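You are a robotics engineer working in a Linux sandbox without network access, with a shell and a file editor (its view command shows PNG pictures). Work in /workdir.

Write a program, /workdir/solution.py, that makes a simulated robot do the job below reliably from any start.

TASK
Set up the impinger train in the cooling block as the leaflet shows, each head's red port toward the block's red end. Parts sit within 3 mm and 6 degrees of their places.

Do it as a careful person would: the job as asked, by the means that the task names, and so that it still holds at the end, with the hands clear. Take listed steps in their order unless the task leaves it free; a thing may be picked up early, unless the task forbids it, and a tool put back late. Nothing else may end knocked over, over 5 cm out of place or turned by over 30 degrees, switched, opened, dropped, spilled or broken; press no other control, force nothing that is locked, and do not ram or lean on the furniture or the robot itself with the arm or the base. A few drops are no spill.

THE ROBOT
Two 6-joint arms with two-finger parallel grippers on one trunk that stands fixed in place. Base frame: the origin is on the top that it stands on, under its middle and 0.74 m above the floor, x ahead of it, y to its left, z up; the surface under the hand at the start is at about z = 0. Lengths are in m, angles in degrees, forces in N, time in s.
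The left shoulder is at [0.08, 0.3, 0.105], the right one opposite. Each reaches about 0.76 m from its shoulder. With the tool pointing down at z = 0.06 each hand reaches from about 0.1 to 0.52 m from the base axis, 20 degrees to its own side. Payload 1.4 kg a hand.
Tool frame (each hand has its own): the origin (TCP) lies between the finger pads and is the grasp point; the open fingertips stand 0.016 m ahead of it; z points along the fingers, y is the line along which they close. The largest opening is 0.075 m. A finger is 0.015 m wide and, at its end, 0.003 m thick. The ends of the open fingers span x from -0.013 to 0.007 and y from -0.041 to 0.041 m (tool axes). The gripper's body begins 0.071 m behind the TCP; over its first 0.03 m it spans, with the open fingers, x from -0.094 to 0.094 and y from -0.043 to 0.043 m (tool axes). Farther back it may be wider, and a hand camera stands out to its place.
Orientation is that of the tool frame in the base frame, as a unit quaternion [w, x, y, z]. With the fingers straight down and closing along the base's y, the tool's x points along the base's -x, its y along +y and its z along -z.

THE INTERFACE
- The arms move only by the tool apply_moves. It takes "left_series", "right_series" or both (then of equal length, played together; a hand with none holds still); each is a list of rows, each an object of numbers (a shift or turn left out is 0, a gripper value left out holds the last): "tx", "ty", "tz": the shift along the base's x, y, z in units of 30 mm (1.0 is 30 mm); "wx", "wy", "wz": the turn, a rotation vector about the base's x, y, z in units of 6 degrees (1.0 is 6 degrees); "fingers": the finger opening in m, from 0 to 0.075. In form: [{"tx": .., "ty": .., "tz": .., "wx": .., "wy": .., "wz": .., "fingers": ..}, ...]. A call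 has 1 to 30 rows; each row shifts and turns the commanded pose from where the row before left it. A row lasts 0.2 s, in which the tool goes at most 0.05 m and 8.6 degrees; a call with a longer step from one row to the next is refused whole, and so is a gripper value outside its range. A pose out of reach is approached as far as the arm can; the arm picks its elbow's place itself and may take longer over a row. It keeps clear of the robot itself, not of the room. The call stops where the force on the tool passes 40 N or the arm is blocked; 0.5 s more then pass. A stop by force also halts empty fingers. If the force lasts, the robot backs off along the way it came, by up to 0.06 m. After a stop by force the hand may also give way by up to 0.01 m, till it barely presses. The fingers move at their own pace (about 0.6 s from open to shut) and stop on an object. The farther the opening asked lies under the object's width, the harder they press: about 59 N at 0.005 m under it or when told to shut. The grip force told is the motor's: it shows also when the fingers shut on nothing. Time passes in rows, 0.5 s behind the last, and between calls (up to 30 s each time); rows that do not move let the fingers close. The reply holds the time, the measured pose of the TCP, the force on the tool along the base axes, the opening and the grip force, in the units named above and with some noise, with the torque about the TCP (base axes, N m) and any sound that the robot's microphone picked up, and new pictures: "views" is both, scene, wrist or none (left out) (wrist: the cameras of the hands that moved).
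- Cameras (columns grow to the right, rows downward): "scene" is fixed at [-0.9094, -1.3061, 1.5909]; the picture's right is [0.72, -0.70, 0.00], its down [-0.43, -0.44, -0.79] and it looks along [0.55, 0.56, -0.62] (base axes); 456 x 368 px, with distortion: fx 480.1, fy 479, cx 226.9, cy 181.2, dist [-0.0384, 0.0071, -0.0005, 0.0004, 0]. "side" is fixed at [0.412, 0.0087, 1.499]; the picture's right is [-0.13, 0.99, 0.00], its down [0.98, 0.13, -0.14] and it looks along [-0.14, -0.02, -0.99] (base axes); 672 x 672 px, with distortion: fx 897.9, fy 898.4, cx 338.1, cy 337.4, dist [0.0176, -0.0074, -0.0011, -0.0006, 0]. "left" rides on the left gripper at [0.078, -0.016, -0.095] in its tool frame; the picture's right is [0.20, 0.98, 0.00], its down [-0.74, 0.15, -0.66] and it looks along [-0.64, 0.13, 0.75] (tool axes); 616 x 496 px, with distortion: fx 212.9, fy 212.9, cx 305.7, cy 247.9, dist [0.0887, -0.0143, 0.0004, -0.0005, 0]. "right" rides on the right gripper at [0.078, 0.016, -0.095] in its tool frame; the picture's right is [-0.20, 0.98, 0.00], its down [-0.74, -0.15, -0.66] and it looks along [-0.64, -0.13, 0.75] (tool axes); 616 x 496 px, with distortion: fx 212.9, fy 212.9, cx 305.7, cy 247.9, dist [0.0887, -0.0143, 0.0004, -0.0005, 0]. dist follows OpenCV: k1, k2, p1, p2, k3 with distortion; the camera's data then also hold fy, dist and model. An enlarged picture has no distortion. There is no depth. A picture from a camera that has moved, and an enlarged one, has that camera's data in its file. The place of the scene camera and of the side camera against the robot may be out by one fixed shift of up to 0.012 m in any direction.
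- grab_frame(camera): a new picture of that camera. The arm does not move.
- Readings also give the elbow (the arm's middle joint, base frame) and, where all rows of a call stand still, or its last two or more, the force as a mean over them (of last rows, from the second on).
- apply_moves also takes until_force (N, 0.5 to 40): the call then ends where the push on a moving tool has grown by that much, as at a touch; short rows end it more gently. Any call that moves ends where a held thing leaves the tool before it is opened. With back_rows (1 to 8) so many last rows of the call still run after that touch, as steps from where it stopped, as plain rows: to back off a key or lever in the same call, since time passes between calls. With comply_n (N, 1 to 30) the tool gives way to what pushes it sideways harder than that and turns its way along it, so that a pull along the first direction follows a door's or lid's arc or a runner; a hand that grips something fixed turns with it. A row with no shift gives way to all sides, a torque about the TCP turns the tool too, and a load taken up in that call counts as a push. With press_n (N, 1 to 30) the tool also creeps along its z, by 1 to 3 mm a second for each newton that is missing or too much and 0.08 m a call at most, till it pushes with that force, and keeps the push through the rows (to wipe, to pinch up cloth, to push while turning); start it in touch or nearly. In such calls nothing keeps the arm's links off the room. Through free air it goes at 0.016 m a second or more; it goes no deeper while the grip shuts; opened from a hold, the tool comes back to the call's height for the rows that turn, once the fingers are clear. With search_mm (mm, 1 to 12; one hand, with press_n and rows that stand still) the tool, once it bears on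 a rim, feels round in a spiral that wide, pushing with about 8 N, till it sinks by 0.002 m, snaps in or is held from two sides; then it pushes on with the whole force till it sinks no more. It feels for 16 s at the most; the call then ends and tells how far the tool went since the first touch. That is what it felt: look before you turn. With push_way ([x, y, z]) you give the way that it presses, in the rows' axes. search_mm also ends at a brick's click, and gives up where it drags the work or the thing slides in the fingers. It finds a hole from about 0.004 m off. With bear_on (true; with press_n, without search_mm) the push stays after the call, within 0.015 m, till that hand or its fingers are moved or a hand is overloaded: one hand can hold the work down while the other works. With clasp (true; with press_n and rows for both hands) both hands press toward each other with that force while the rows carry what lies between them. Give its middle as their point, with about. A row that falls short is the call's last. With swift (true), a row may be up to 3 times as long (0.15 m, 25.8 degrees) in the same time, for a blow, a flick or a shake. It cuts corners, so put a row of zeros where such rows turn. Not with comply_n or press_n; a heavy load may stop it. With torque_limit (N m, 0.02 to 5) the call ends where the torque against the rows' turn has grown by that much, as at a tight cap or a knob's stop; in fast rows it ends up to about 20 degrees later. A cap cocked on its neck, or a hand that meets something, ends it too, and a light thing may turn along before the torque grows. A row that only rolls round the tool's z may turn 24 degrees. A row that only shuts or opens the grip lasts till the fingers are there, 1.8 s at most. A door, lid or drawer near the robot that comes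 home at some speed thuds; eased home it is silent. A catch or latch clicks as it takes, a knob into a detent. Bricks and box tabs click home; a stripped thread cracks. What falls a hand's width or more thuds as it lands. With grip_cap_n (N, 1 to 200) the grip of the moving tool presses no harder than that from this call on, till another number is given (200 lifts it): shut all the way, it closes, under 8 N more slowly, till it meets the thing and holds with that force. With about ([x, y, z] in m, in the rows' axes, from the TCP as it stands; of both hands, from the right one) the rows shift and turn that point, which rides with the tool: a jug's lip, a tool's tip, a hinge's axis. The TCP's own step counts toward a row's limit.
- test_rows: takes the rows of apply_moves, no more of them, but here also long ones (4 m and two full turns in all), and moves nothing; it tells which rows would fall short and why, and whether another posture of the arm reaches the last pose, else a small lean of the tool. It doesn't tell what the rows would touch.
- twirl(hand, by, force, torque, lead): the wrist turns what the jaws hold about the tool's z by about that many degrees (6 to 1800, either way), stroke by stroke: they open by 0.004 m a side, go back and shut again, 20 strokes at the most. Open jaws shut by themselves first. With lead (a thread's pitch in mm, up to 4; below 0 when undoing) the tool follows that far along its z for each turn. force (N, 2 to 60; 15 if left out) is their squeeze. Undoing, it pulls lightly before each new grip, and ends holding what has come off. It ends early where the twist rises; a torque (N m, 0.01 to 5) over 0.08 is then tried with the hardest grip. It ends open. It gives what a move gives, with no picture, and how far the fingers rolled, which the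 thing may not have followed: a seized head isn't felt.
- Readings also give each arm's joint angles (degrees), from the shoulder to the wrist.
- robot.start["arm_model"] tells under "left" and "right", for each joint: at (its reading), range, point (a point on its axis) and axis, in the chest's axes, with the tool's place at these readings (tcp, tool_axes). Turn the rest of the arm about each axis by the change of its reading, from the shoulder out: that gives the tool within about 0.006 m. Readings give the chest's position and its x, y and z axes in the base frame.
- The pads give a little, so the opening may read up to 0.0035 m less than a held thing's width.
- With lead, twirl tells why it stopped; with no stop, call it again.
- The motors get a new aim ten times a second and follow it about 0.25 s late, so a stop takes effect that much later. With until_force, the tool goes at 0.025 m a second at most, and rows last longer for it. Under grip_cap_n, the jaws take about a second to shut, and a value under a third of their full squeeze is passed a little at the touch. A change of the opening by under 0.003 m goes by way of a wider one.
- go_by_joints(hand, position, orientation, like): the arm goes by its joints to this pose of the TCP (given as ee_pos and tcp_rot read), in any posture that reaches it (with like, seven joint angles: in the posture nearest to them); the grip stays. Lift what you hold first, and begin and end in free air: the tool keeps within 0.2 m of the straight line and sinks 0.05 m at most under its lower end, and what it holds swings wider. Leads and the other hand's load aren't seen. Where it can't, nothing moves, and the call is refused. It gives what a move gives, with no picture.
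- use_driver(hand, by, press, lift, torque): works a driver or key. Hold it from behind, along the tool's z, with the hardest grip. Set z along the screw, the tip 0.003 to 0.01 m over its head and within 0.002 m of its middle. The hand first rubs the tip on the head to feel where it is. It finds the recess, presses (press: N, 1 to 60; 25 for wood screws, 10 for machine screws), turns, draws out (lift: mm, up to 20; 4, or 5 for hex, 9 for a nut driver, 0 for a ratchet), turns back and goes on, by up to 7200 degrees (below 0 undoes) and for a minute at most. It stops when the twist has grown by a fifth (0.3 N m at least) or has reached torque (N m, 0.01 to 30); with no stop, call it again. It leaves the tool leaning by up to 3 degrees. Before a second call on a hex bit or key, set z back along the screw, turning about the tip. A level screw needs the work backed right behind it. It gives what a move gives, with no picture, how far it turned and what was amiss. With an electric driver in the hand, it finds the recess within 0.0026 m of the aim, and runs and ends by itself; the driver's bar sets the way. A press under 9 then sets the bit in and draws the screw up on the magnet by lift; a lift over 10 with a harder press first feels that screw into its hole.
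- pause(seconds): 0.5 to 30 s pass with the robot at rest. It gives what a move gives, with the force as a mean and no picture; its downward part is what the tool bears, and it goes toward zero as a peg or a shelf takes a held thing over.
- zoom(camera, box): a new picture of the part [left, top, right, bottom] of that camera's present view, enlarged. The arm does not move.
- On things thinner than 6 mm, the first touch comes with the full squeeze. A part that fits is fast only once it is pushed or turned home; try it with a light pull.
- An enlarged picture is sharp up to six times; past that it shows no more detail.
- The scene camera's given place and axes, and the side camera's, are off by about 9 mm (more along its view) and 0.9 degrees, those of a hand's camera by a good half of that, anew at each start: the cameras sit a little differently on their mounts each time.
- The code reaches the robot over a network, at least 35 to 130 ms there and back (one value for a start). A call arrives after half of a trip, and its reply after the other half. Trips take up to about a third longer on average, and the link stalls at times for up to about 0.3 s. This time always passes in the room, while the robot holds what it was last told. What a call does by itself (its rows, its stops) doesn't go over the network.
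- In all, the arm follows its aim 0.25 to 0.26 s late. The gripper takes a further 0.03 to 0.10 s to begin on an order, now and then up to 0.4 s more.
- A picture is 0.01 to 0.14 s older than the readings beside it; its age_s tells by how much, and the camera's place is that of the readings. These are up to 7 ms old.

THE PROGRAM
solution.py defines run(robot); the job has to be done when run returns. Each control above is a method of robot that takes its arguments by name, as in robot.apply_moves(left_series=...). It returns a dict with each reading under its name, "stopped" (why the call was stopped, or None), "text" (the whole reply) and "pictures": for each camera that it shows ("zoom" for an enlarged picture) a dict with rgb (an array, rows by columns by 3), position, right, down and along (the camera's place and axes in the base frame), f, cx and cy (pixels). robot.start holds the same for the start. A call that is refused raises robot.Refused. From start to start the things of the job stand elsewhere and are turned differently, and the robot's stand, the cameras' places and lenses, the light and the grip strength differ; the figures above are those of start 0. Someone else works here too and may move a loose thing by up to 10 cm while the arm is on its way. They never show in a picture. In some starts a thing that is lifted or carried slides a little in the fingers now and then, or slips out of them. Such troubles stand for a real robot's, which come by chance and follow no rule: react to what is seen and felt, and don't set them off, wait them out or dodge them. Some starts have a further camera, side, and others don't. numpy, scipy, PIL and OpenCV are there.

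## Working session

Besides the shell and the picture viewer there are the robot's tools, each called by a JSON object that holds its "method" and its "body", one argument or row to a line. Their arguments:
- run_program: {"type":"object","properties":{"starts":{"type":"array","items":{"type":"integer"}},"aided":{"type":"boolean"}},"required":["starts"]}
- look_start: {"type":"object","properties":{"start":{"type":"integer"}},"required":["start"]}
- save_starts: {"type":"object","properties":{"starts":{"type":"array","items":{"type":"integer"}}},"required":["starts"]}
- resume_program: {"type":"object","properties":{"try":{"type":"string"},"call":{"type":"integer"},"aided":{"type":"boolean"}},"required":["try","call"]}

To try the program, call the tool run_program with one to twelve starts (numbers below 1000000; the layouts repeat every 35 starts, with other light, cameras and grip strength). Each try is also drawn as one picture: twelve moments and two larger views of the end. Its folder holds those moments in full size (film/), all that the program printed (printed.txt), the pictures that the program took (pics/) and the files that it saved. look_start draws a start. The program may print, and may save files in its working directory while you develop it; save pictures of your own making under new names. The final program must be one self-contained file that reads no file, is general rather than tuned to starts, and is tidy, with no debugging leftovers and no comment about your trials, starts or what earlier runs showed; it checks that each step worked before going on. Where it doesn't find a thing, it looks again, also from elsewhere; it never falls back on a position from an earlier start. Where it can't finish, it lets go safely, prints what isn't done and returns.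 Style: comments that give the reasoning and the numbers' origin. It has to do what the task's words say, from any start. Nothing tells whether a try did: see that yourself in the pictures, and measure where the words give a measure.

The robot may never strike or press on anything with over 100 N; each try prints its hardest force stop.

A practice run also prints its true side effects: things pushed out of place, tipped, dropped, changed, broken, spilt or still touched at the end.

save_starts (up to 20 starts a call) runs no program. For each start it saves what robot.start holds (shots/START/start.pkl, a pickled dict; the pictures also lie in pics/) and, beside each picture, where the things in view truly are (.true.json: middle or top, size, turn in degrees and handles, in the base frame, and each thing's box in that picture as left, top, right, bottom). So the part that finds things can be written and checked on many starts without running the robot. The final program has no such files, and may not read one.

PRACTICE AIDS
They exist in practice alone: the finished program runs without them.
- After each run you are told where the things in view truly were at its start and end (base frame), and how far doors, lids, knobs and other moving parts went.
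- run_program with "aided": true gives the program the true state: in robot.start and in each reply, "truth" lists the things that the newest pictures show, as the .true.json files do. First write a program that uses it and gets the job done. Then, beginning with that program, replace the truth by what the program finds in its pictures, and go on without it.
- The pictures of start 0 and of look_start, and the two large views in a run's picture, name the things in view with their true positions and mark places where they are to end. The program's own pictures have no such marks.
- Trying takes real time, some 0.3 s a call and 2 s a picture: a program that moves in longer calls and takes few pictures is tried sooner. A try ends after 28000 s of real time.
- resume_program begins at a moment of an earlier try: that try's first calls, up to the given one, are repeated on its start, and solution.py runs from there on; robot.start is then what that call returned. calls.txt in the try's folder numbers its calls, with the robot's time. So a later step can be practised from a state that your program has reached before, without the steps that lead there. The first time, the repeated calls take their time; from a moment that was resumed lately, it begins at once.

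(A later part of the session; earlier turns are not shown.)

```bash
cd /workdir; cat src/10_geom.py src/20_shape.py
```

```text
import collections
import functools
import itertools

import cv2
import numpy as np
from scipy.optimize import least_squares
from scipy.sparse.csgraph import dijkstra
from scipy.spatial.distance import cdist
from scipy.spatial.transform import Rotation

MM = 0.001
DEG = np.pi / 180
EX, EY, EZ = np.eye(3)


# ---------------------------------------------------------------------------
# Poses (4 x 4 matrices)
# ---------------------------------------------------------------------------

def norm(v):
    return np.sqrt(np.sum(np.square(v), axis=-1))


def unit(v):
    v = np.asarray(v, float)
    return v / np.maximum(norm(v), 1e-12)[..., None]


def rot(vector):
    """Rotation matrix of a rotation vector."""
    return cv2.Rodrigues(np.asarray(vector, float))[0]


def rotvec(matrix):
    return Rotation.from_matrix(matrix).as_rotvec()


def axis_rot(axis, angle):
    """Rotations about base axis 0, 1 or 2, for one angle or an array of them."""
    angle = np.asarray(angle, float)
    i, j = (axis + 1) % 3, (axis + 2) % 3
    m = np.zeros(angle.shape + (3, 3))
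    m[..., axis, axis] = 1
    m[..., i, i] = m[..., j, j] = np.cos(angle)
    m[..., j, i] = np.sin(angle)
    m[..., i, j] = -m[..., j, i]
    return m


def pose(rotation=np.eye(3), position=(0, 0, 0)):
    rotation, position = np.asarray(rotation, float), np.asarray(position, float)
    t = np.zeros(np.broadcast_shapes(rotation.shape[:-2], position.shape[:-1]) + (4, 4))
    t[..., :3, :3], t[..., :3, 3], t[..., 3, 3] = rotation, position, 1
    return t


def inverse(t):
    back = np.swapaxes(t[..., :3, :3], -1, -2)
    return pose(back, -(back @ t[..., :3, 3:])[..., 0])


def apply(t, points):
    return np.asarray(points, float) @ t[:3, :3].T + t[:3, 3]


def shifted(t, by):
    return pose(t[..., :3, :3], t[..., :3, 3] + by)


def nudged(t, step):
    """Pose after a shift (first three) and a turn about its own origin (last three), in outer axes."""
    return pose(rot(step[3:]) @ t[:3, :3], t[:3, 3] + step[:3])


def gap(a, b):
    """The step that nudged() needs to get from pose a to pose b."""
    return np.r_[b[:3, 3] - a[:3, 3], rotvec(b[:3, :3] @ a[:3, :3].T)]


def angle_between(a, b):
    return np.arccos(np.clip(np.sum(unit(a) * unit(b), axis=-1), -1, 1))


def wrap(angle):
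    return (angle + np.pi) % (2 * np.pi) - np.pi


def ramp(x, zero, one):
    return np.clip((x - zero) / (one - zero), 0, 1)


# ---------------------------------------------------------------------------
# Arm kinematics
# ---------------------------------------------------------------------------

class Chain:
    """One arm in closed form. The link lengths are those of robot.start["arm_model"].

    Joints, counted alike for both arms: yaw, shoulder, elbow, wrist pitch,
    wrist swing (0 in the arm's plane) and roll.
    """
    SHOULDER_OUT, UPPER, FORE, FORE_UP, WRIST = 0.02, 0.264, 0.245, 0.06, 0.074
    HAND = np.array([0.044, 0, 0.1663])  # from the crossing of the last two axes to the TCP, tool axes
    DOWN = np.diag([-1.0, 1, -1])

    def __init__(self, side, start):
        model = start["arm_model"][side]
        self.foot = np.r_[model["point"][0][:2], round(start["chest position"][2], 3)]
        self.base = pose()  # a correction that holds round one posture only
        self.sign = np.array([-1, 1, 1, 1, 1, 1] if side == "left" else [1, 1, 1, 1, -1, -1])
        ends = np.array([self.from_reading(r) for r in np.transpose(model["range"])])
        self.low, self.high = ends.min(0), ends.max(0)

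    def from_reading(self, degrees):
        return (np.array(degrees)[[0, 1, 3, 4, 5, 6]] - [0, 0, 0, 0, 90, 0]) * self.sign * DEG

    def links(self, q):
        """Frames of the six links, each with its origin on its joint, and of the tool: (..., 7, 4, 4)."""
        q = np.asarray(q, float)
        r1 = axis_rot(2, q[..., 0])
        r2 = r1 @ axis_rot(1, q[..., 1])
        r3 = r2 @ axis_rot(1, q[..., 2] - np.pi / 2)
        r4 = r3 @ axis_rot(1, q[..., 3] - np.pi / 2)
        r5 = r4 @ axis_rot(0, q[..., 4])
        r6 = r5 @ axis_rot(2, q[..., 5])
        tool = r6 @ self.DOWN
        p2 = self.foot + r1[..., 0] * self.SHOULDER_OUT
        p3 = p2 + r2[..., 2] * self.UPPER
        p4 = p3 + r3 @ np.array([self.FORE, 0, self.FORE_UP])
        p5 = p4 - r4[..., 2] * self.WRIST
        return self.base @ pose(np.stack([r1, r2, r3, r4, r5, r6, tool], -3),
                                np.stack([self.foot + 0 * p2, p2, p3, p4, p5, p5, p5 + tool @ self.HAND], -2))

    def tool(self, q):
        return self.links(q)[..., 6, :, :]

    def solve(self, tool):
        """Joints for tool poses, and how far (rad) the tightest joint is from its end; below 0 is out of reach."""
        tool = inverse(self.base) @ tool
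        r, p = tool[..., :3, :3], tool[..., :3, 3]
        wrist = p - r @ self.HAND - self.foot
        yaw = np.arctan2(wrist[..., 1], wrist[..., 0])
        m = axis_rot(2, -yaw) @ r @ self.DOWN
        swing = -np.arcsin(np.clip(m[..., 1, 2], -1, 1))
        pitch = np.arctan2(m[..., 0, 2], m[..., 2, 2])
        roll = np.arctan2(m[..., 1, 0], m[..., 1, 1])
        out = norm(wrist[..., :2]) - self.SHOULDER_OUT + self.WRIST * np.sin(pitch)
        up = wrist[..., 2] + self.WRIST * np.cos(pitch)
        fore = np.hypot(self.FORE, self.FORE_UP)
        cosine = (out ** 2 + up ** 2 - self.UPPER ** 2 - fore ** 2) / (2 * self.UPPER * fore)
        bend = np.arccos(np.clip(cosine, -1, 1))
        shoulder = np.arctan2(out, up) - np.arctan2(fore * np.sin(bend), self.UPPER + fore * np.cos(bend))
        elbow = bend + np.arctan2(self.FORE_UP, self.FORE)
        q = np.stack([yaw, shoulder, elbow, wrap(pitch + np.pi - shoulder - elbow), swing, roll], -1)
        room = np.minimum(q - self.low, self.high - q).min(-1)
        # A stretched elbow, a wrist over the yaw axis and a wrist swung square to the arm are singular.
        room = np.minimum(room, bend - 15 * DEG - np.maximum(cosine - 1, 0))
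        room = np.minimum(room, (norm(wrist[..., :2]) - 0.07) * 5)
        return q, np.minimum(room, 80 * DEG - np.abs(swing))


# ---------------------------------------------------------------------------
# Shapes: boxes and cones serve for seeing, for hiding and for keeping clear
# ---------------------------------------------------------------------------

ANY, WHITE, PALE, DARK, SLATE, RED, BLUE, GREEN, YELLOW, ORANGE = range(10)


def frame_along(z):
    """Some rotation whose third axis is z."""
    z = unit(z)
    x = unit(np.cross(EY if abs(z[1]) < 0.9 else EX, z))
    return np.c_[x, np.cross(z, x), z]


class Shape:
    """A rigid thing. It is described in mm and kept in m.

    An edge point is a row: place, tangent, the normals of its two faces, the
    way out of the coloured side, and that side's colour.
    """

    def __init__(self, spacing=1.5):
        self.spacing, self.rounded = spacing * MM, 0
        self.boxes, self.cones, self.edges, self.outlines, self.paint = [], [], [], [], []

    def steps(self, length, least=1):
        count = max(least, int(np.ceil(length / self.spacing - 0.01)))
        return (np.arange(count)[:, None] + 0.5) / count

    def add_edges(self, *columns, colour):
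        rows = np.concatenate(np.broadcast_arrays(*columns), axis=1)
        self.edges.append(np.c_[rows, np.full(len(rows), colour)])

    def line(self, a, b, face_a, face_b, out, colour):
        self.add_edges(a + (b - a) * self.steps(norm(b - a)), unit(b - a), face_a, face_b, out, colour=colour)

    def box(self, middle, size, colour=None, turn=np.eye(3), rounded=0):
        """A box; with a colour, its edges are looked for. Rounded edges show a little farther in."""
        middle, half = np.multiply(middle, MM), np.multiply(size, MM / 2)
        self.boxes.append((pose(turn, middle), half))
        if colour is None:
            return self
        self.rounded = max(self.rounded, 0.3 * rounded * MM)
        inner = half - 0.3 * rounded * MM
        for k, s, t in itertools.product(range(3), (-1, 1), (-1, 1)):
            i, j = (k + 1) % 3, (k + 2) % 3
            a, b = turn[:, i] * s, turn[:, j] * t
            centre, reach = middle + a * inner[i] + b * inner[j], turn[:, k] * (half[k] - rounded * MM)
            self.line(centre - reach, centre + reach, a, b, a + b, colour)
        return self

    def cone(self, a, b, radius_a, radius_b, colour=None):
        """A cut cone from a to b; with a colour, its two outlines are looked for."""
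        a, b = np.multiply(a, MM), np.multiply(b, MM)
        length, radius, widening = norm(b - a), radius_a * MM, (radius_b - radius_a) * MM
        self.cones.append((pose(frame_along(b - a), a), np.array([length, radius, widening / length])))
        if colour is not None:
            t = self.steps(length)
            self.outlines.append(np.c_[a + (b - a) * t, unit(b - a) + 0 * t, radius + widening * t,
                                       widening / length + 0 * t, colour + 0 * t])
        return self

    def turned(self, low, high, radius_low, radius_high, colour, rims=""):
        """A cone about the z axis, with a sharp rim at its "low" and/or "high" end."""
        self.cone(EZ * low, EZ * high, radius_low, radius_high, colour)
        slope = (radius_high - radius_low) / (high - low)
        if "low" in rims:
            self.ring(EZ * low, radius_low, colour, face=-EZ, slope=slope)
        if "high" in rims:
            self.ring(EZ * high, radius_high, colour, slope=slope)
        return self

    def ring(self, middle, radius, colour, face=EZ, slope=None, inside=True):
        """A circle round the z direction: drawn on a face, round a wall (no face), or a rim between both."""
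        t = 2 * np.pi * self.steps(2 * np.pi * radius * MM, 8)
        out, along = np.cos(t) * EX + np.sin(t) * EY, np.cos(t) * EY - np.sin(t) * EX
        side = 1 if inside else -1
        if face is None:
            faces = out, out, EZ * side
        elif slope is None:
            faces = face, face, out * side
        else:
            wall = unit(out - EZ * slope)
            faces = face, wall, face + wall
        self.add_edges(np.multiply(middle, MM) + out * radius * MM, along, *faces, colour=colour)
        return self

    def stripe(self, middle, half_a, half_b, colour):
        """A painted rectangle that faces the way of half_a x half_b."""
        middle, a, b = np.multiply([middle, half_a, half_b], MM)
        face = unit(np.cross(a, b))
        for out, reach in ((a, b), (-a, b), (b, a), (-b, a)):
            self.line(middle + out - reach, middle + out + reach, face, face, unit(out), colour)
        return self.dabs((middle + np.linspace(-0.7, 0.7, 4)[:, None] * a) / MM, colour, face)

    def dabs(self, places, colour, face=(0, 0, 0), skin=0):
        """Places that must show this colour from the side of their face, or from any side without one.

        With a skin, the colour is on a wall of that radius round the z axis.
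        """
        self.paint += [np.r_[np.multiply(place, MM), face, skin * MM, colour] for place in places]
        return self

    def painted(self, eye):
        """The dabs for an eye (or many eyes) in the shape's frame: place, colour, facing."""
        sight = unit(eye[..., None, :] - self.paint[:, :3])
        facing = np.sum(sight * self.paint[:, 3:6], -1) >= 0.25 * norm(self.paint[:, 3:6])
        return self.paint[:, :3] + unit(sight * [1, 1, 0]) * self.paint[:, 6:7], self.paint[:, 7].astype(int), facing

    def done(self):
        self.edges = np.concatenate(self.edges) if self.edges else np.zeros((0, 16))
        self.outlines = np.concatenate(self.outlines) if self.outlines else np.zeros((0, 9))
        self.paint = np.reshape(self.paint, (-1, 8))
        self.box_frames = inverse(np.reshape([b[0] for b in self.boxes], (-1, 4, 4)))
        self.box_halves = np.reshape([b[1] for b in self.boxes], (-1, 1, 3))
        self.cone_frames = inverse(np.reshape([c[0] for c in self.cones], (-1, 4, 4)))
        self.cone_sizes = np.reshape([c[1] for c in self.cones], (-1, 3)).T[..., None]
        self.corners = self.hull_points()
        self.low, self.high = self.corners.min(0), self.corners.max(0)
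        self.middle = (self.low + self.high) / 2
        self.radius = norm(self.corners - self.middle).max()
        return self

    def balls(self):
        """The shape as something that is carried: its corners some millimetres apart, and balls along its rods."""
        apart = np.triu(cdist(self.corners, self.corners) < 2.5 * MM, 1)
        keep = np.ones(len(apart), bool)
        for k in range(len(apart)):
            keep &= ~(apart[k] & keep[k])
        rods = [np.r_[apply(frame, EZ * z), r] for frame, (length, r, _) in self.cones
                for z in np.arange(r, length - r, max(r, 5 * MM))]
        return np.r_[np.c_[self.corners[keep], np.zeros(keep.sum())], np.reshape(rods, (-1, 4))]

    def hull_points(self):
        signs = np.array(list(itertools.product((-1, 1), repeat=3)))
        t = np.arange(12)[:, None] * np.pi / 6
        circle = np.cos(t) * EX + np.sin(t) * EY
        return np.concatenate([apply(frame, signs * half) for frame, half in self.boxes]
                              + [apply(frame, np.r_[circle * r, circle * (r + slope * length) + EZ * length])
                                 for frame, (length, r, slope) in self.cones])

    def contour(self, eye, every=1):
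        """Edge points for an eye (or many eyes) in the shape's frame: place, tangent, way out, colour, facing."""
        eye = eye[..., None, :]
        e, o = self.edges[::every], self.outlines[::every]
        sight = unit(eye - e[:, :3])
        facing = np.maximum(np.sum(sight * e[:, 6:9], -1), np.sum(sight * e[:, 9:12], -1)) > 0.12
        parts = [np.broadcast_arrays(e[:, :3], e[:, 3:6], e[:, 12:15], sight)[:3] + (facing,)]
        centre, axis, radius, slope = o[:, :3], o[:, 3:6], o[:, 6:7], o[:, 7:8]
        height = np.sum((eye - centre) * axis, -1, keepdims=True)
        across = eye - centre - height * axis
        cosine = (radius + slope * height) / np.maximum(norm(across), 1e-9)[..., None]
        across, sine = unit(across), np.sqrt(np.maximum(1 - cosine ** 2, 0))
        sideways = np.cross(axis, across) * sine
        for out in (across * cosine + sideways, across * cosine - sideways):
            parts.append((centre + radius * out, axis + slope * out, out, sine[..., 0] > 0.3))
        place, tangent, out = (np.concatenate([p[k] for p in parts], -2) for k in range(3))
        colour = np.r_[e[:, 15], o[:, 8], o[:, 8]].astype(int)
        return place, tangent, out, colour, np.concatenate([p[3] for p in parts], -1)

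    @staticmethod
    def into(frames, points):
        return points @ np.swapaxes(frames[:, :3, :3], 1, 2) + frames[:, None, :3, 3]

    def hides(self, eye, points, grow):
        """Which sight lines from the points to the eye pass through the shape, grown by so much."""
        hidden = np.zeros(len(points), bool)
        if self.boxes:
            p = self.into(self.box_frames, points)
            d = self.into(self.box_frames, eye[None]) - p + 1e-12
            a, b = (-self.box_halves - grow - p) / d, (self.box_halves + grow - p) / d
            hidden |= (np.maximum(np.minimum(a, b).max(-1), 0) < np.minimum(np.maximum(a, b).min(-1), 1)).any(0)
        if self.cones:
            p = self.into(self.cone_frames, points)
            d = self.into(self.cone_frames, eye[None]) - p + 1e-12
            length, radius, slope = self.cone_sizes
            a, b = (-grow - p[..., 2]) / d[..., 2], (length + grow - p[..., 2]) / d[..., 2]
            first, last = np.maximum(np.minimum(a, b), 0), np.minimum(np.maximum(a, b), 1)
            r, dr = radius + grow + slope * p[..., 2], slope * d[..., 2]
            square = d[..., 0] ** 2 + d[..., 1] ** 2 - dr ** 2 + 1e-18
            linear = p[..., 0] * d[..., 0] + p[..., 1] * d[..., 1] - r * dr
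            constant = p[..., 0] ** 2 + p[..., 1] ** 2 - r ** 2
            t = np.stack([first, last, np.clip(-linear / square, first, last)])
            hidden |= ((((square * t + 2 * linear) * t).min(0) + constant < 0) & (first < last)).any(0)
        return hidden

    def distance(self, points):
        """Distance of points from the surface, below 0 inside."""
        found = []
        if self.boxes:
            over = np.abs(self.into(self.box_frames, points)) - self.box_halves
            found.append(norm(np.maximum(over, 0)) + np.minimum(over.max(-1), 0))
        if self.cones:
            p = self.into(self.cone_frames, points)
            length, radius, slope = self.cone_sizes
            a = np.hypot(p[..., 0], p[..., 1]) - radius - slope * np.clip(p[..., 2], 0, length)
            b = np.abs(p[..., 2] - length / 2) - length / 2
            found.append(np.hypot(np.maximum(a, 0), np.maximum(b, 0)) + np.minimum(np.maximum(a, b), 0))
        return np.concatenate(found).min(0)


class Body:
    """A thing of some kind at a place."""

    def __init__(self, kind, place):
        self.kind, self.shape, self.pose = kind, kind.shape, place

    @property
    def middle(self):
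        return apply(self.pose, self.shape.middle)

    @property
    def corners(self):
        return apply(self.pose, self.shape.corners)

    def at(self, place):
        return Body(self.kind, place)

    def distance(self, points):
        return self.shape.distance(apply(inverse(self.pose), points))


def hidden(eye, points, bodies, grow):
    """Which points are hidden from the eye by any of the bodies."""
    result = np.zeros(len(points), bool)
    if not len(points):
        return result
    sight = points - eye
    length = norm(sight)
    for body in bodies:
        to_middle = body.middle - eye
        along = np.clip(sight @ to_middle / length, 0, length)
        near = ~result & (norm(to_middle - sight * (along / length)[:, None]) < body.shape.radius + abs(grow))
        if near.any():
            back = inverse(body.pose)
            result[near] = body.shape.hides(apply(back, eye), apply(back, points[near]), grow)
    return result
```

```bash
cd /workdir; cat src/30_things.py src/35_body.py
```

```text
# ---------------------------------------------------------------------------
# The kit. Sizes (mm) are measured from enlarged pictures of its parts.
# ---------------------------------------------------------------------------

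WELLS = (105, 35, -35, -105)  # along the block, from its red end
WELL_FLOOR, BOTTLE_TALL = 6, 105
HEAD_SEAT = 21  # from a head's top face to the underside of its flange
PORT, PORT_DEEP = 10.5, 12  # a port's distance from the head's axis, and its depth
LEG = 35 - PORT  # a bridge reaches from one head's port to the next one's


def block_shape():
    """Origin under its middle, x toward the red end."""
    shape = Shape(3).box([0, 0, 20], [300, 60, 40], ANY).box([0, 0, 3], [344, 24, 6])
    for x in WELLS:
        shape.ring([x, 0, 40], 17.8, ANY)
    shape.dabs([[140, 0, 40]], RED).dabs([[-140, 0, 40]], BLUE)
    return shape.stripe([140, 0, 40], [0, 26, 0], [-6, 0, 0], RED).stripe([-140, 0, 40], [0, 26, 0], [-6, 0, 0], BLUE)


def stand_shape():
    shape = Shape(4).box([0, 0, 3], [240, 72, 6], SLATE).box([0, 0, 94], [240, 46, 4], SLATE)
    for x in (-118, 118):
        shape.box([x, 0, 49], [4, 46, 86], SLATE)
    for x in (-87, -29, 29, 87):
        shape.ring([x, 0, 96], 13, SLATE, inside=False)
    return shape.dabs([[x, y, 96] for y in (0, -16, 16) for x in (58, -58, 0, 110, -110)], SLATE)


def rack_shape():
    """The dark bar with holes for the small fittings."""
    shape = Shape(4).box([0, 0, 10], [330, 44, 20], DARK)
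    return shape.dabs([[x, y, 20] for y in (-12, 12) for x in (75, -75, 0, 155, -155)], DARK)


def leaflet_shape():
    """An A3 board that leans back by 28 degrees on its prop. Origin in the middle of its foot."""
    lean = axis_rot(1, 28 * DEG)
    shape = Shape(6).box(lean @ [2, 0, 148.5] + [0, 0, 3], [4, 420, 297], WHITE, lean)
    shape.box([125, 0, 45], [136, 340, 90]).box([40, 0, 18], [36, 340, 36])
    return shape.dabs([lean @ [0, y, z] for z in (30, 150, 280) for y in (100, -100, 195, -195)], WHITE)


def bottle_shape(colour):
    """Origin in the middle of its bottom."""
    shape = Shape(2).turned(0, 42, 15.8, 16, ANY, "low").turned(42, 94, 16.1, 16.1, colour)
    shape.turned(94, BOTTLE_TALL, 16, 16, ANY, "high").ring(EZ * (BOTTLE_TALL - 0.25), 12.9, ANY)
    shape.ring(EZ * 42, 16.1, colour, None, inside=False).ring(EZ * 94, 16.1, colour, None)
    return shape.dabs([EZ * z for z in (68, 56, 80, 48, 87)], colour, skin=16.2)


def head_shape():
    """Origin in the middle of its top face, x toward the red port."""
    shape = Shape().box([0, 0, -8.5], [42, 21, 17], PALE).turned(-HEAD_SEAT, -17, 18, 18, PALE, "low high")
    shape.turned(-28.3, -HEAD_SEAT, 12.6, 12.6, PALE).turned(-32, -28.3, 10.5, 12.6, PALE, "low")
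    shape.turned(-98.5, -32, 2.9, 2.9, PALE).turned(-107, -98.5, 1.1, 2.9, PALE, "low")
    shape.dabs([EZ * z for z in (-70, -24, -95, -45, -82, -57)], WHITE).dabs([EY * 8, -EY * 8], WHITE, EZ)
    for x, colour in ((PORT, RED), (-PORT, BLUE)):
        shape.ring([x, 0, 0], 9.5, colour).ring([x, 0, 0], 5.85, colour, inside=False)
        shape.dabs([[x + 7.7 * np.cos(a), 7.7 * np.sin(a), 0] for a in np.arange(6) * np.pi / 3], colour, EZ)
        for side in (1, -1):
            shape.stripe([x, side * 10.5, -12.6], [-side * 8, 0, 0], [0, 0, 0.5], colour)
    return shape


def bridge_shape():
    """Origin between the ends of its legs."""
    shape = Shape(1).box([0, 0, 40], [24, 13, 13], GREEN, rounded=1)
    bend = np.linspace(0, np.pi / 2, 5)
    for side in (1, -1):
        run = [[side * LEG, 0, 1.5]] + [[side * (LEG - 11 + 11 * np.cos(a)), 0, 29 + 11 * np.sin(a)] for a in bend]
        shape.cone([side * LEG, 0, 0], run[0], 3, 4, ANY).ring([side * LEG, 0, 0], 3, ANY, -EZ, 0.67)
        for a, b in zip(run, run[1:]):
            shape.cone(a, b, 4, 4, ANY)
    return shape.dabs([[x, 0, 40] for x in (0, -8, 8)], GREEN)


def spigot(colour):
    return Shape(1).turned(0, 1.6, 2.8, 4, colour, "low").turned(1.6, PORT_DEEP, 4, 4, colour)


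def nozzle_shape():
    shape = spigot(RED).turned(PORT_DEEP, 29, 7.5, 7.5, RED, "low").turned(29, 42.5, 7.5, 11, RED, "high")
    return shape.dabs([EZ * z for z in (24, 33, 15, 7)], RED)


def nipple_shape():
    shape = spigot(BLUE).turned(PORT_DEEP, 25, 8, 8, BLUE, "low high")
    shape.turned(25, 37, 3.9, 3.9, BLUE).turned(37, 42, 3.9, 2.85, BLUE, "high")
    return shape.dabs([EZ * z for z in (19, 27, 13, 7, 35)], BLUE)


def turns(step, upto=360):
    return axis_rot(2, np.arange(0, upto, step) * DEG)


def attitudes(step, tilts=(0,), rolls=(0,), upto=360):
    """Rotations: rolled about the own axis, tipped over by a tilt, and turned on the bench in steps (degrees)."""
    return np.concatenate([turns(step, upto) @ axis_rot(0, tilt * DEG) @ axis_rot(2, roll * DEG)
                           for tilt in tilts for roll in rolls])


def finger_back(z):
    """A finger is a wedge: its front is straight at x = 6.5 mm, and this is its back."""
    return np.interp(z, [-52, -46, -36, -20, 0, 16], [-94, -70, -53, -37, -19, -5.5])


FINGER_FACE = np.array([[x, 0, z] for z in np.arange(17.5, -50, -2) for x in np.arange(8, finger_back(z) - 3, -2)]) * MM


def grips(centre, closing, width, leans, depths, cost=0.0):
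    """Grips that close along one line of a part: (tool pose in the part's frame, width, cost) each.

    The tool leans round that line; at lean 0 it points down the part. A depth
    is how far (mm) ahead of the TCP, toward the fingertips, the line lies.
    """
    closing = unit(closing)
    ahead = -EZ if abs(closing[2]) < 0.5 else EY
    upright = np.c_[np.cross(closing, ahead), closing, ahead]
    return [(pose(upright @ axis_rot(1, -lean * DEG), np.multiply(centre, MM)) @ pose(position=-EZ * depth * MM),
             width * MM, cost + (depth / 10) ** 2) for lean in leans for depth in depths]


class Kind:
    """One sort of thing: its shape, the turns that leave it the same, how it may rest and how it may be held."""

    def __init__(self, name, shape, alike, rests, holds=(), steady=(), fine=6, crisp=0.65, twins=(), patch_widths=(1, 1)):
        self.name, self.shape, self.alike = name, shape.done(), pose(alike)
        self.rests, self.steady = self.on_bench(rests), self.on_bench(steady)
        holds = [hold for hold in holds if self.pads_bear(*hold[:2])]
        self.grips, self.widths, self.grip_costs = (np.array([hold[k] for hold in holds]) for k in range(3))
        if holds:  # a camera that looks along a held part cannot tell how it leans
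            self.grip_costs += 1.5 * ramp(norm(unit(self.grips[:, :3] @ [0.078, 0, -0.095, 1] - self.shape.middle)[:, :2]), 0.45, 0.15)
        self.fine = fine * MM  # the step in which pictures are searched for it
        self.crisp = crisp  # the share of its edges that a picture usually shows
        self.colour, self.patch_widths = int(self.shape.paint[0, 7]), patch_widths
        self.twins = [pose(), *twins]  # poses that are easily taken for each other

    def pads_bear(self, tool, width):
        """Whether nothing wider than the place of the grip comes between the fingers, or within 1.5 mm of that."""
        aside = EY * (width / 2 + 0.6 * MM)
        return self.shape.distance(apply(tool, np.r_[FINGER_FACE + aside, FINGER_FACE - aside])).min() > 0

    def on_bench(self, groups):
        rotations = np.concatenate([np.zeros((0, 3, 3)), *groups])
        return pose(rotations, -(rotations @ self.shape.corners.T)[:, 2].min(1)[:, None] * EZ)


class Step:
    """One step of the leaflet. The train is the block followed by the parts that are set up so far."""

    def __init__(self, kind, mouths, sunk, enters, clears):
        self.kind = kind
        self.mouths = [(k, np.multiply(place, MM)) for k, place in mouths]  # which member of the train, and where on it
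        self.sunk = sunk * MM  # how far the seated part's origin is under the mouth
        self.enters, self.clears = enters * MM, clears * MM  # heights over the seat where the close fit begins, and where it is out

    def hosts(self, train):
        return [train[k] for k, _ in self.mouths]

    def openings(self, train):
        return np.array([apply(train[k].pose, place) for k, place in self.mouths])

    def seat(self, train):
        """The part's pose when seated: upright like the block, and along it or along its two mouths."""
        mouths, axes = self.openings(train), train[0].pose[:3, :3]
        along = (mouths[0] - mouths[-1]) @ axes + 1e-9 * EX
        return pose(axes @ axis_rot(2, np.arctan2(along[1], along[0])), mouths.mean(0) - axes[:, 2] * self.sunk)


def end_for_end(middle):
    return pose(axis_rot(0, np.pi), EZ * 2 * middle * MM)


ROUND, TWOFOLD, ONE_WAY = turns(15), turns(180), turns(360)
LEANS, ALL_ROUND = range(-90, 91, 15), range(-180, 180, 15)

BLOCK = Kind("cooling block", block_shape(), ONE_WAY, [turns(3)], fine=5, twins=pose(TWOFOLD[1:]))
STAND = Kind("head stand", stand_shape(), TWOFOLD, [turns(3, 180)])
RACK = Kind("fittings rack", rack_shape(), TWOFOLD, [turns(2.5, 180)])
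LEAFLET = Kind("leaflet", leaflet_shape(), ONE_WAY, [axis_rot(2, np.arange(-45, 46, 3) * DEG)], fine=10)
BLUE_BOTTLE, YELLOW_BOTTLE, ORANGE_BOTTLE = BOTTLES = [
    Kind(name + " bottle", bottle_shape(colour), ROUND, [attitudes(360), attitudes(8, [90])],
         grips([0, 0, 90], EY, 32, LEANS, [2, 7]), [attitudes(360)], fine=2, crisp=0.68, twins=[end_for_end(67.5)])
    for name, colour in (("blue", BLUE), ("yellow", YELLOW), ("orange", ORANGE))]
# A head lies on its flange, alone or with its tip or its top edge down, or it leans on something.
HEAD = Kind("head", head_shape(), ONE_WAY,
            [attitudes(8, [77, 90, 104, 117, 132], [-30, 0, 30, 90]), attitudes(15, [180], upto=180)],
            [hold for side in (1, -1) for hold in grips([0, 0, -8.5], EX * side, 42, ALL_ROUND, [4, 9])
             + grips([0, 0, -6], EY * side, 21, LEANS, [9], 0.3) + grips([0, 0, -19], EY * side, 36, ALL_ROUND, [8], 0.8)]
            + [hold for turn in ROUND for z in (-43, -54, -66, -79, -92)
               for hold in grips([0, 0, z], turn[0], 6, range(30, 151, 15), [9], -z / 50)],
            [attitudes(30, [90])], fine=2.5, crisp=0.83, twins=pose(turns(30)[1:]), patch_widths=(10 * MM, 45 * MM))
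BRIDGE = Kind("bridge", bridge_shape(), TWOFOLD, [attitudes(8, [0, 180], upto=180), attitudes(8, [20, 86])],
              grips([0, 0, 40], EY, 13, LEANS, [4, 9]) + grips([0, 0, 24], EX, 2 * LEG + 8, LEANS, [12, 14.5], 1)
              + [hold for side in (1, -1) for hold in grips([0, 0, 40], EZ * side, 13, range(-30, 31, 15), [11.5], 1)],
              [attitudes(30, upto=180), attitudes(30, [86])], fine=1.8, crisp=0.62)
NOZZLE = Kind("nozzle", nozzle_shape(), ROUND, [attitudes(360, [0, 180]), attitudes(10, [83])],
              grips([0, 0, 19], EY, 15, ALL_ROUND, [8, 11, 13]) + grips([0, 0, 42], EY, 22, ALL_ROUND, [6, 10], 0.8),
              [attitudes(360), attitudes(30, [83])], fine=1.5, crisp=0.7)
NIPPLE = Kind("nipple", nipple_shape(), ROUND, [attitudes(360), attitudes(10, [90])],
              grips([0, 0, 18.5], EY, 16, ALL_ROUND, [7, 10, 13]) + grips([0, 0, 33], EY, 7.8, LEANS, [9, 12], 0.2),
              [attitudes(360), attitudes(30, [90])], fine=1.5,
              twins=[end_for_end(18.5)])
# The leaflet's steps in their order: bottles from the red end, heads, bridges, inlet and outlet.
STEPS = ([Step(kind, [(0, [x, 0, 40])], 40 - WELL_FLOOR, 34, 34) for kind, x in zip([BLUE_BOTTLE, *BOTTLES], WELLS)]
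         + [Step(HEAD, [(k, [0, 0, BOTTLE_TALL])], -HEAD_SEAT, 11, 86) for k in (1, 2, 3, 4)]
         + [Step(BRIDGE, [(k, [-PORT, 0, 0]), (k + 1, [PORT, 0, 0])], *[PORT_DEEP] * 3) for k in (5, 6, 7)]
         + [Step(NOZZLE, [(5, [PORT, 0, 0])], *[PORT_DEEP] * 3), Step(NIPPLE, [(8, [-PORT, 0, 0])], *[PORT_DEEP] * 3)])
PARTS = [step.kind for step in STEPS]


# ---------------------------------------------------------------------------
# The robot's own bulk, as balls (x, y, z, radius). Sizes (mm) are measured from pictures of it.
# ---------------------------------------------------------------------------

WIDE_OPEN = 75 * MM


def beads(a, b, radius, count):
    return np.c_[np.linspace(a, b, count), np.full(count, radius)] * MM


def finger_balls():
    """The finger on the tool's +y side when shut, with its carrier."""
    rows = []
    for z in (14.5, 12, 9, 5.5, 1.5, -3, -8.5, -15, -24, -36, -52, -72):
        half = np.interp(z, [-55, -45, -13, 0, 16], [25, 21.7, 8, 5.5, 2.8]) / 2
        rows.append(beads([6.5 - half, half, z], [finger_back(z) + half, half, z], half * 1.08, 5))
    return np.concatenate(rows)


def finger_outline():
    """What a hand's camera sees of its open fingers."""
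    shape = Shape(1).box([0, 0, 0], [0.01] * 3)
    corners = np.array([[-50.7, 2.15, -36], [-18.7, 0, 0], [-5.05, 0, 16], [6, 0, 16],
                        [6, 2.8, 16], [6.3, 5.45, 0], [6.6, 7.95, -13], [6.6, 21.7, -45]]) * MM + EY * WIDE_OPEN / 2
    for side in (1, -1):
        run = corners * [1, side, 1]
        for a, b, out in zip(run, run[1:], [-EY * side] * 3 + [EZ] + [EY * side] * 3):
            shape.line(a, b, EX, EX, out, DARK)
    return shape.dabs([[0, 0, 0]], DARK)


FINGER = finger_balls()
FINGERS = Kind("fingers", finger_outline(), ONE_WAY, [])
PALM = np.concatenate([beads([-83, y, -75], [-4, y, -75], 15, 5) for y in (-34, -11, 11, 34)]
                      + [beads([-82, 0, -97], [-82, 0, -97], 17, 1), beads([-44, 0, -105], [-44, 0, -166], 33, 3),
                         beads([-5, 0, -120], [62, 0, -117], 14, 4)])
CAMERA_CASE = beads([89, -18, -107], [89, 18, -107], 19, 2)  # of the left hand, of the right hand
LINKS = [beads([0, 0, -80], [12, 0, 0], 50, 3),
         np.r_[beads([0, 0, 45], [0, 0, 215], 42, 5), beads([0, 0, 264], [0, 0, 264], 55, 1)],
         np.r_[beads([40, 0, 45], [40, 0, 45], 55, 1), beads([90, 0, 60], [245, 0, 60], 42, 5)],
         beads([35, 0, -30], [40, 0, -74], 42, 2)]
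MAST = Kind("mast", Shape().turned(0, 50, 48, 48, None).turned(50, 100, 40, 34, None)
            .cone([0, 0, 70], [-330, 0, 620], 22, 22).cone([-330, 0, 620], [-330, 0, 900], 25, 25)
            .cone([-330, 0, 900], [-170, 0, 930], 30, 45).dabs([[0, 0, 0]], DARK), ONE_WAY, [])
FOOT_PLATE = Kind("foot plate", Shape().box([0, 0, 2.5], [76, 200, 5]).dabs([[0, 0, 0]], DARK), ONE_WAY, [])


def jaw_balls(opening):
    """Both fingers at one opening or at many."""
    one = FINGER + np.asarray(opening)[..., None, None] * [0, 0.5, 0, 0]
    return np.concatenate([one, one * [1, -1, 1, 1]], -2)


def placed(frames, balls):
    """Balls carried into one frame or many."""
    centres = balls[..., :3] @ np.swapaxes(frames[..., :3, :3], -1, -2) + frames[..., None, :3, 3]
    return np.concatenate([centres, np.broadcast_to(balls[..., 3:], centres.shape[:-1] + (1,))], -1)
```

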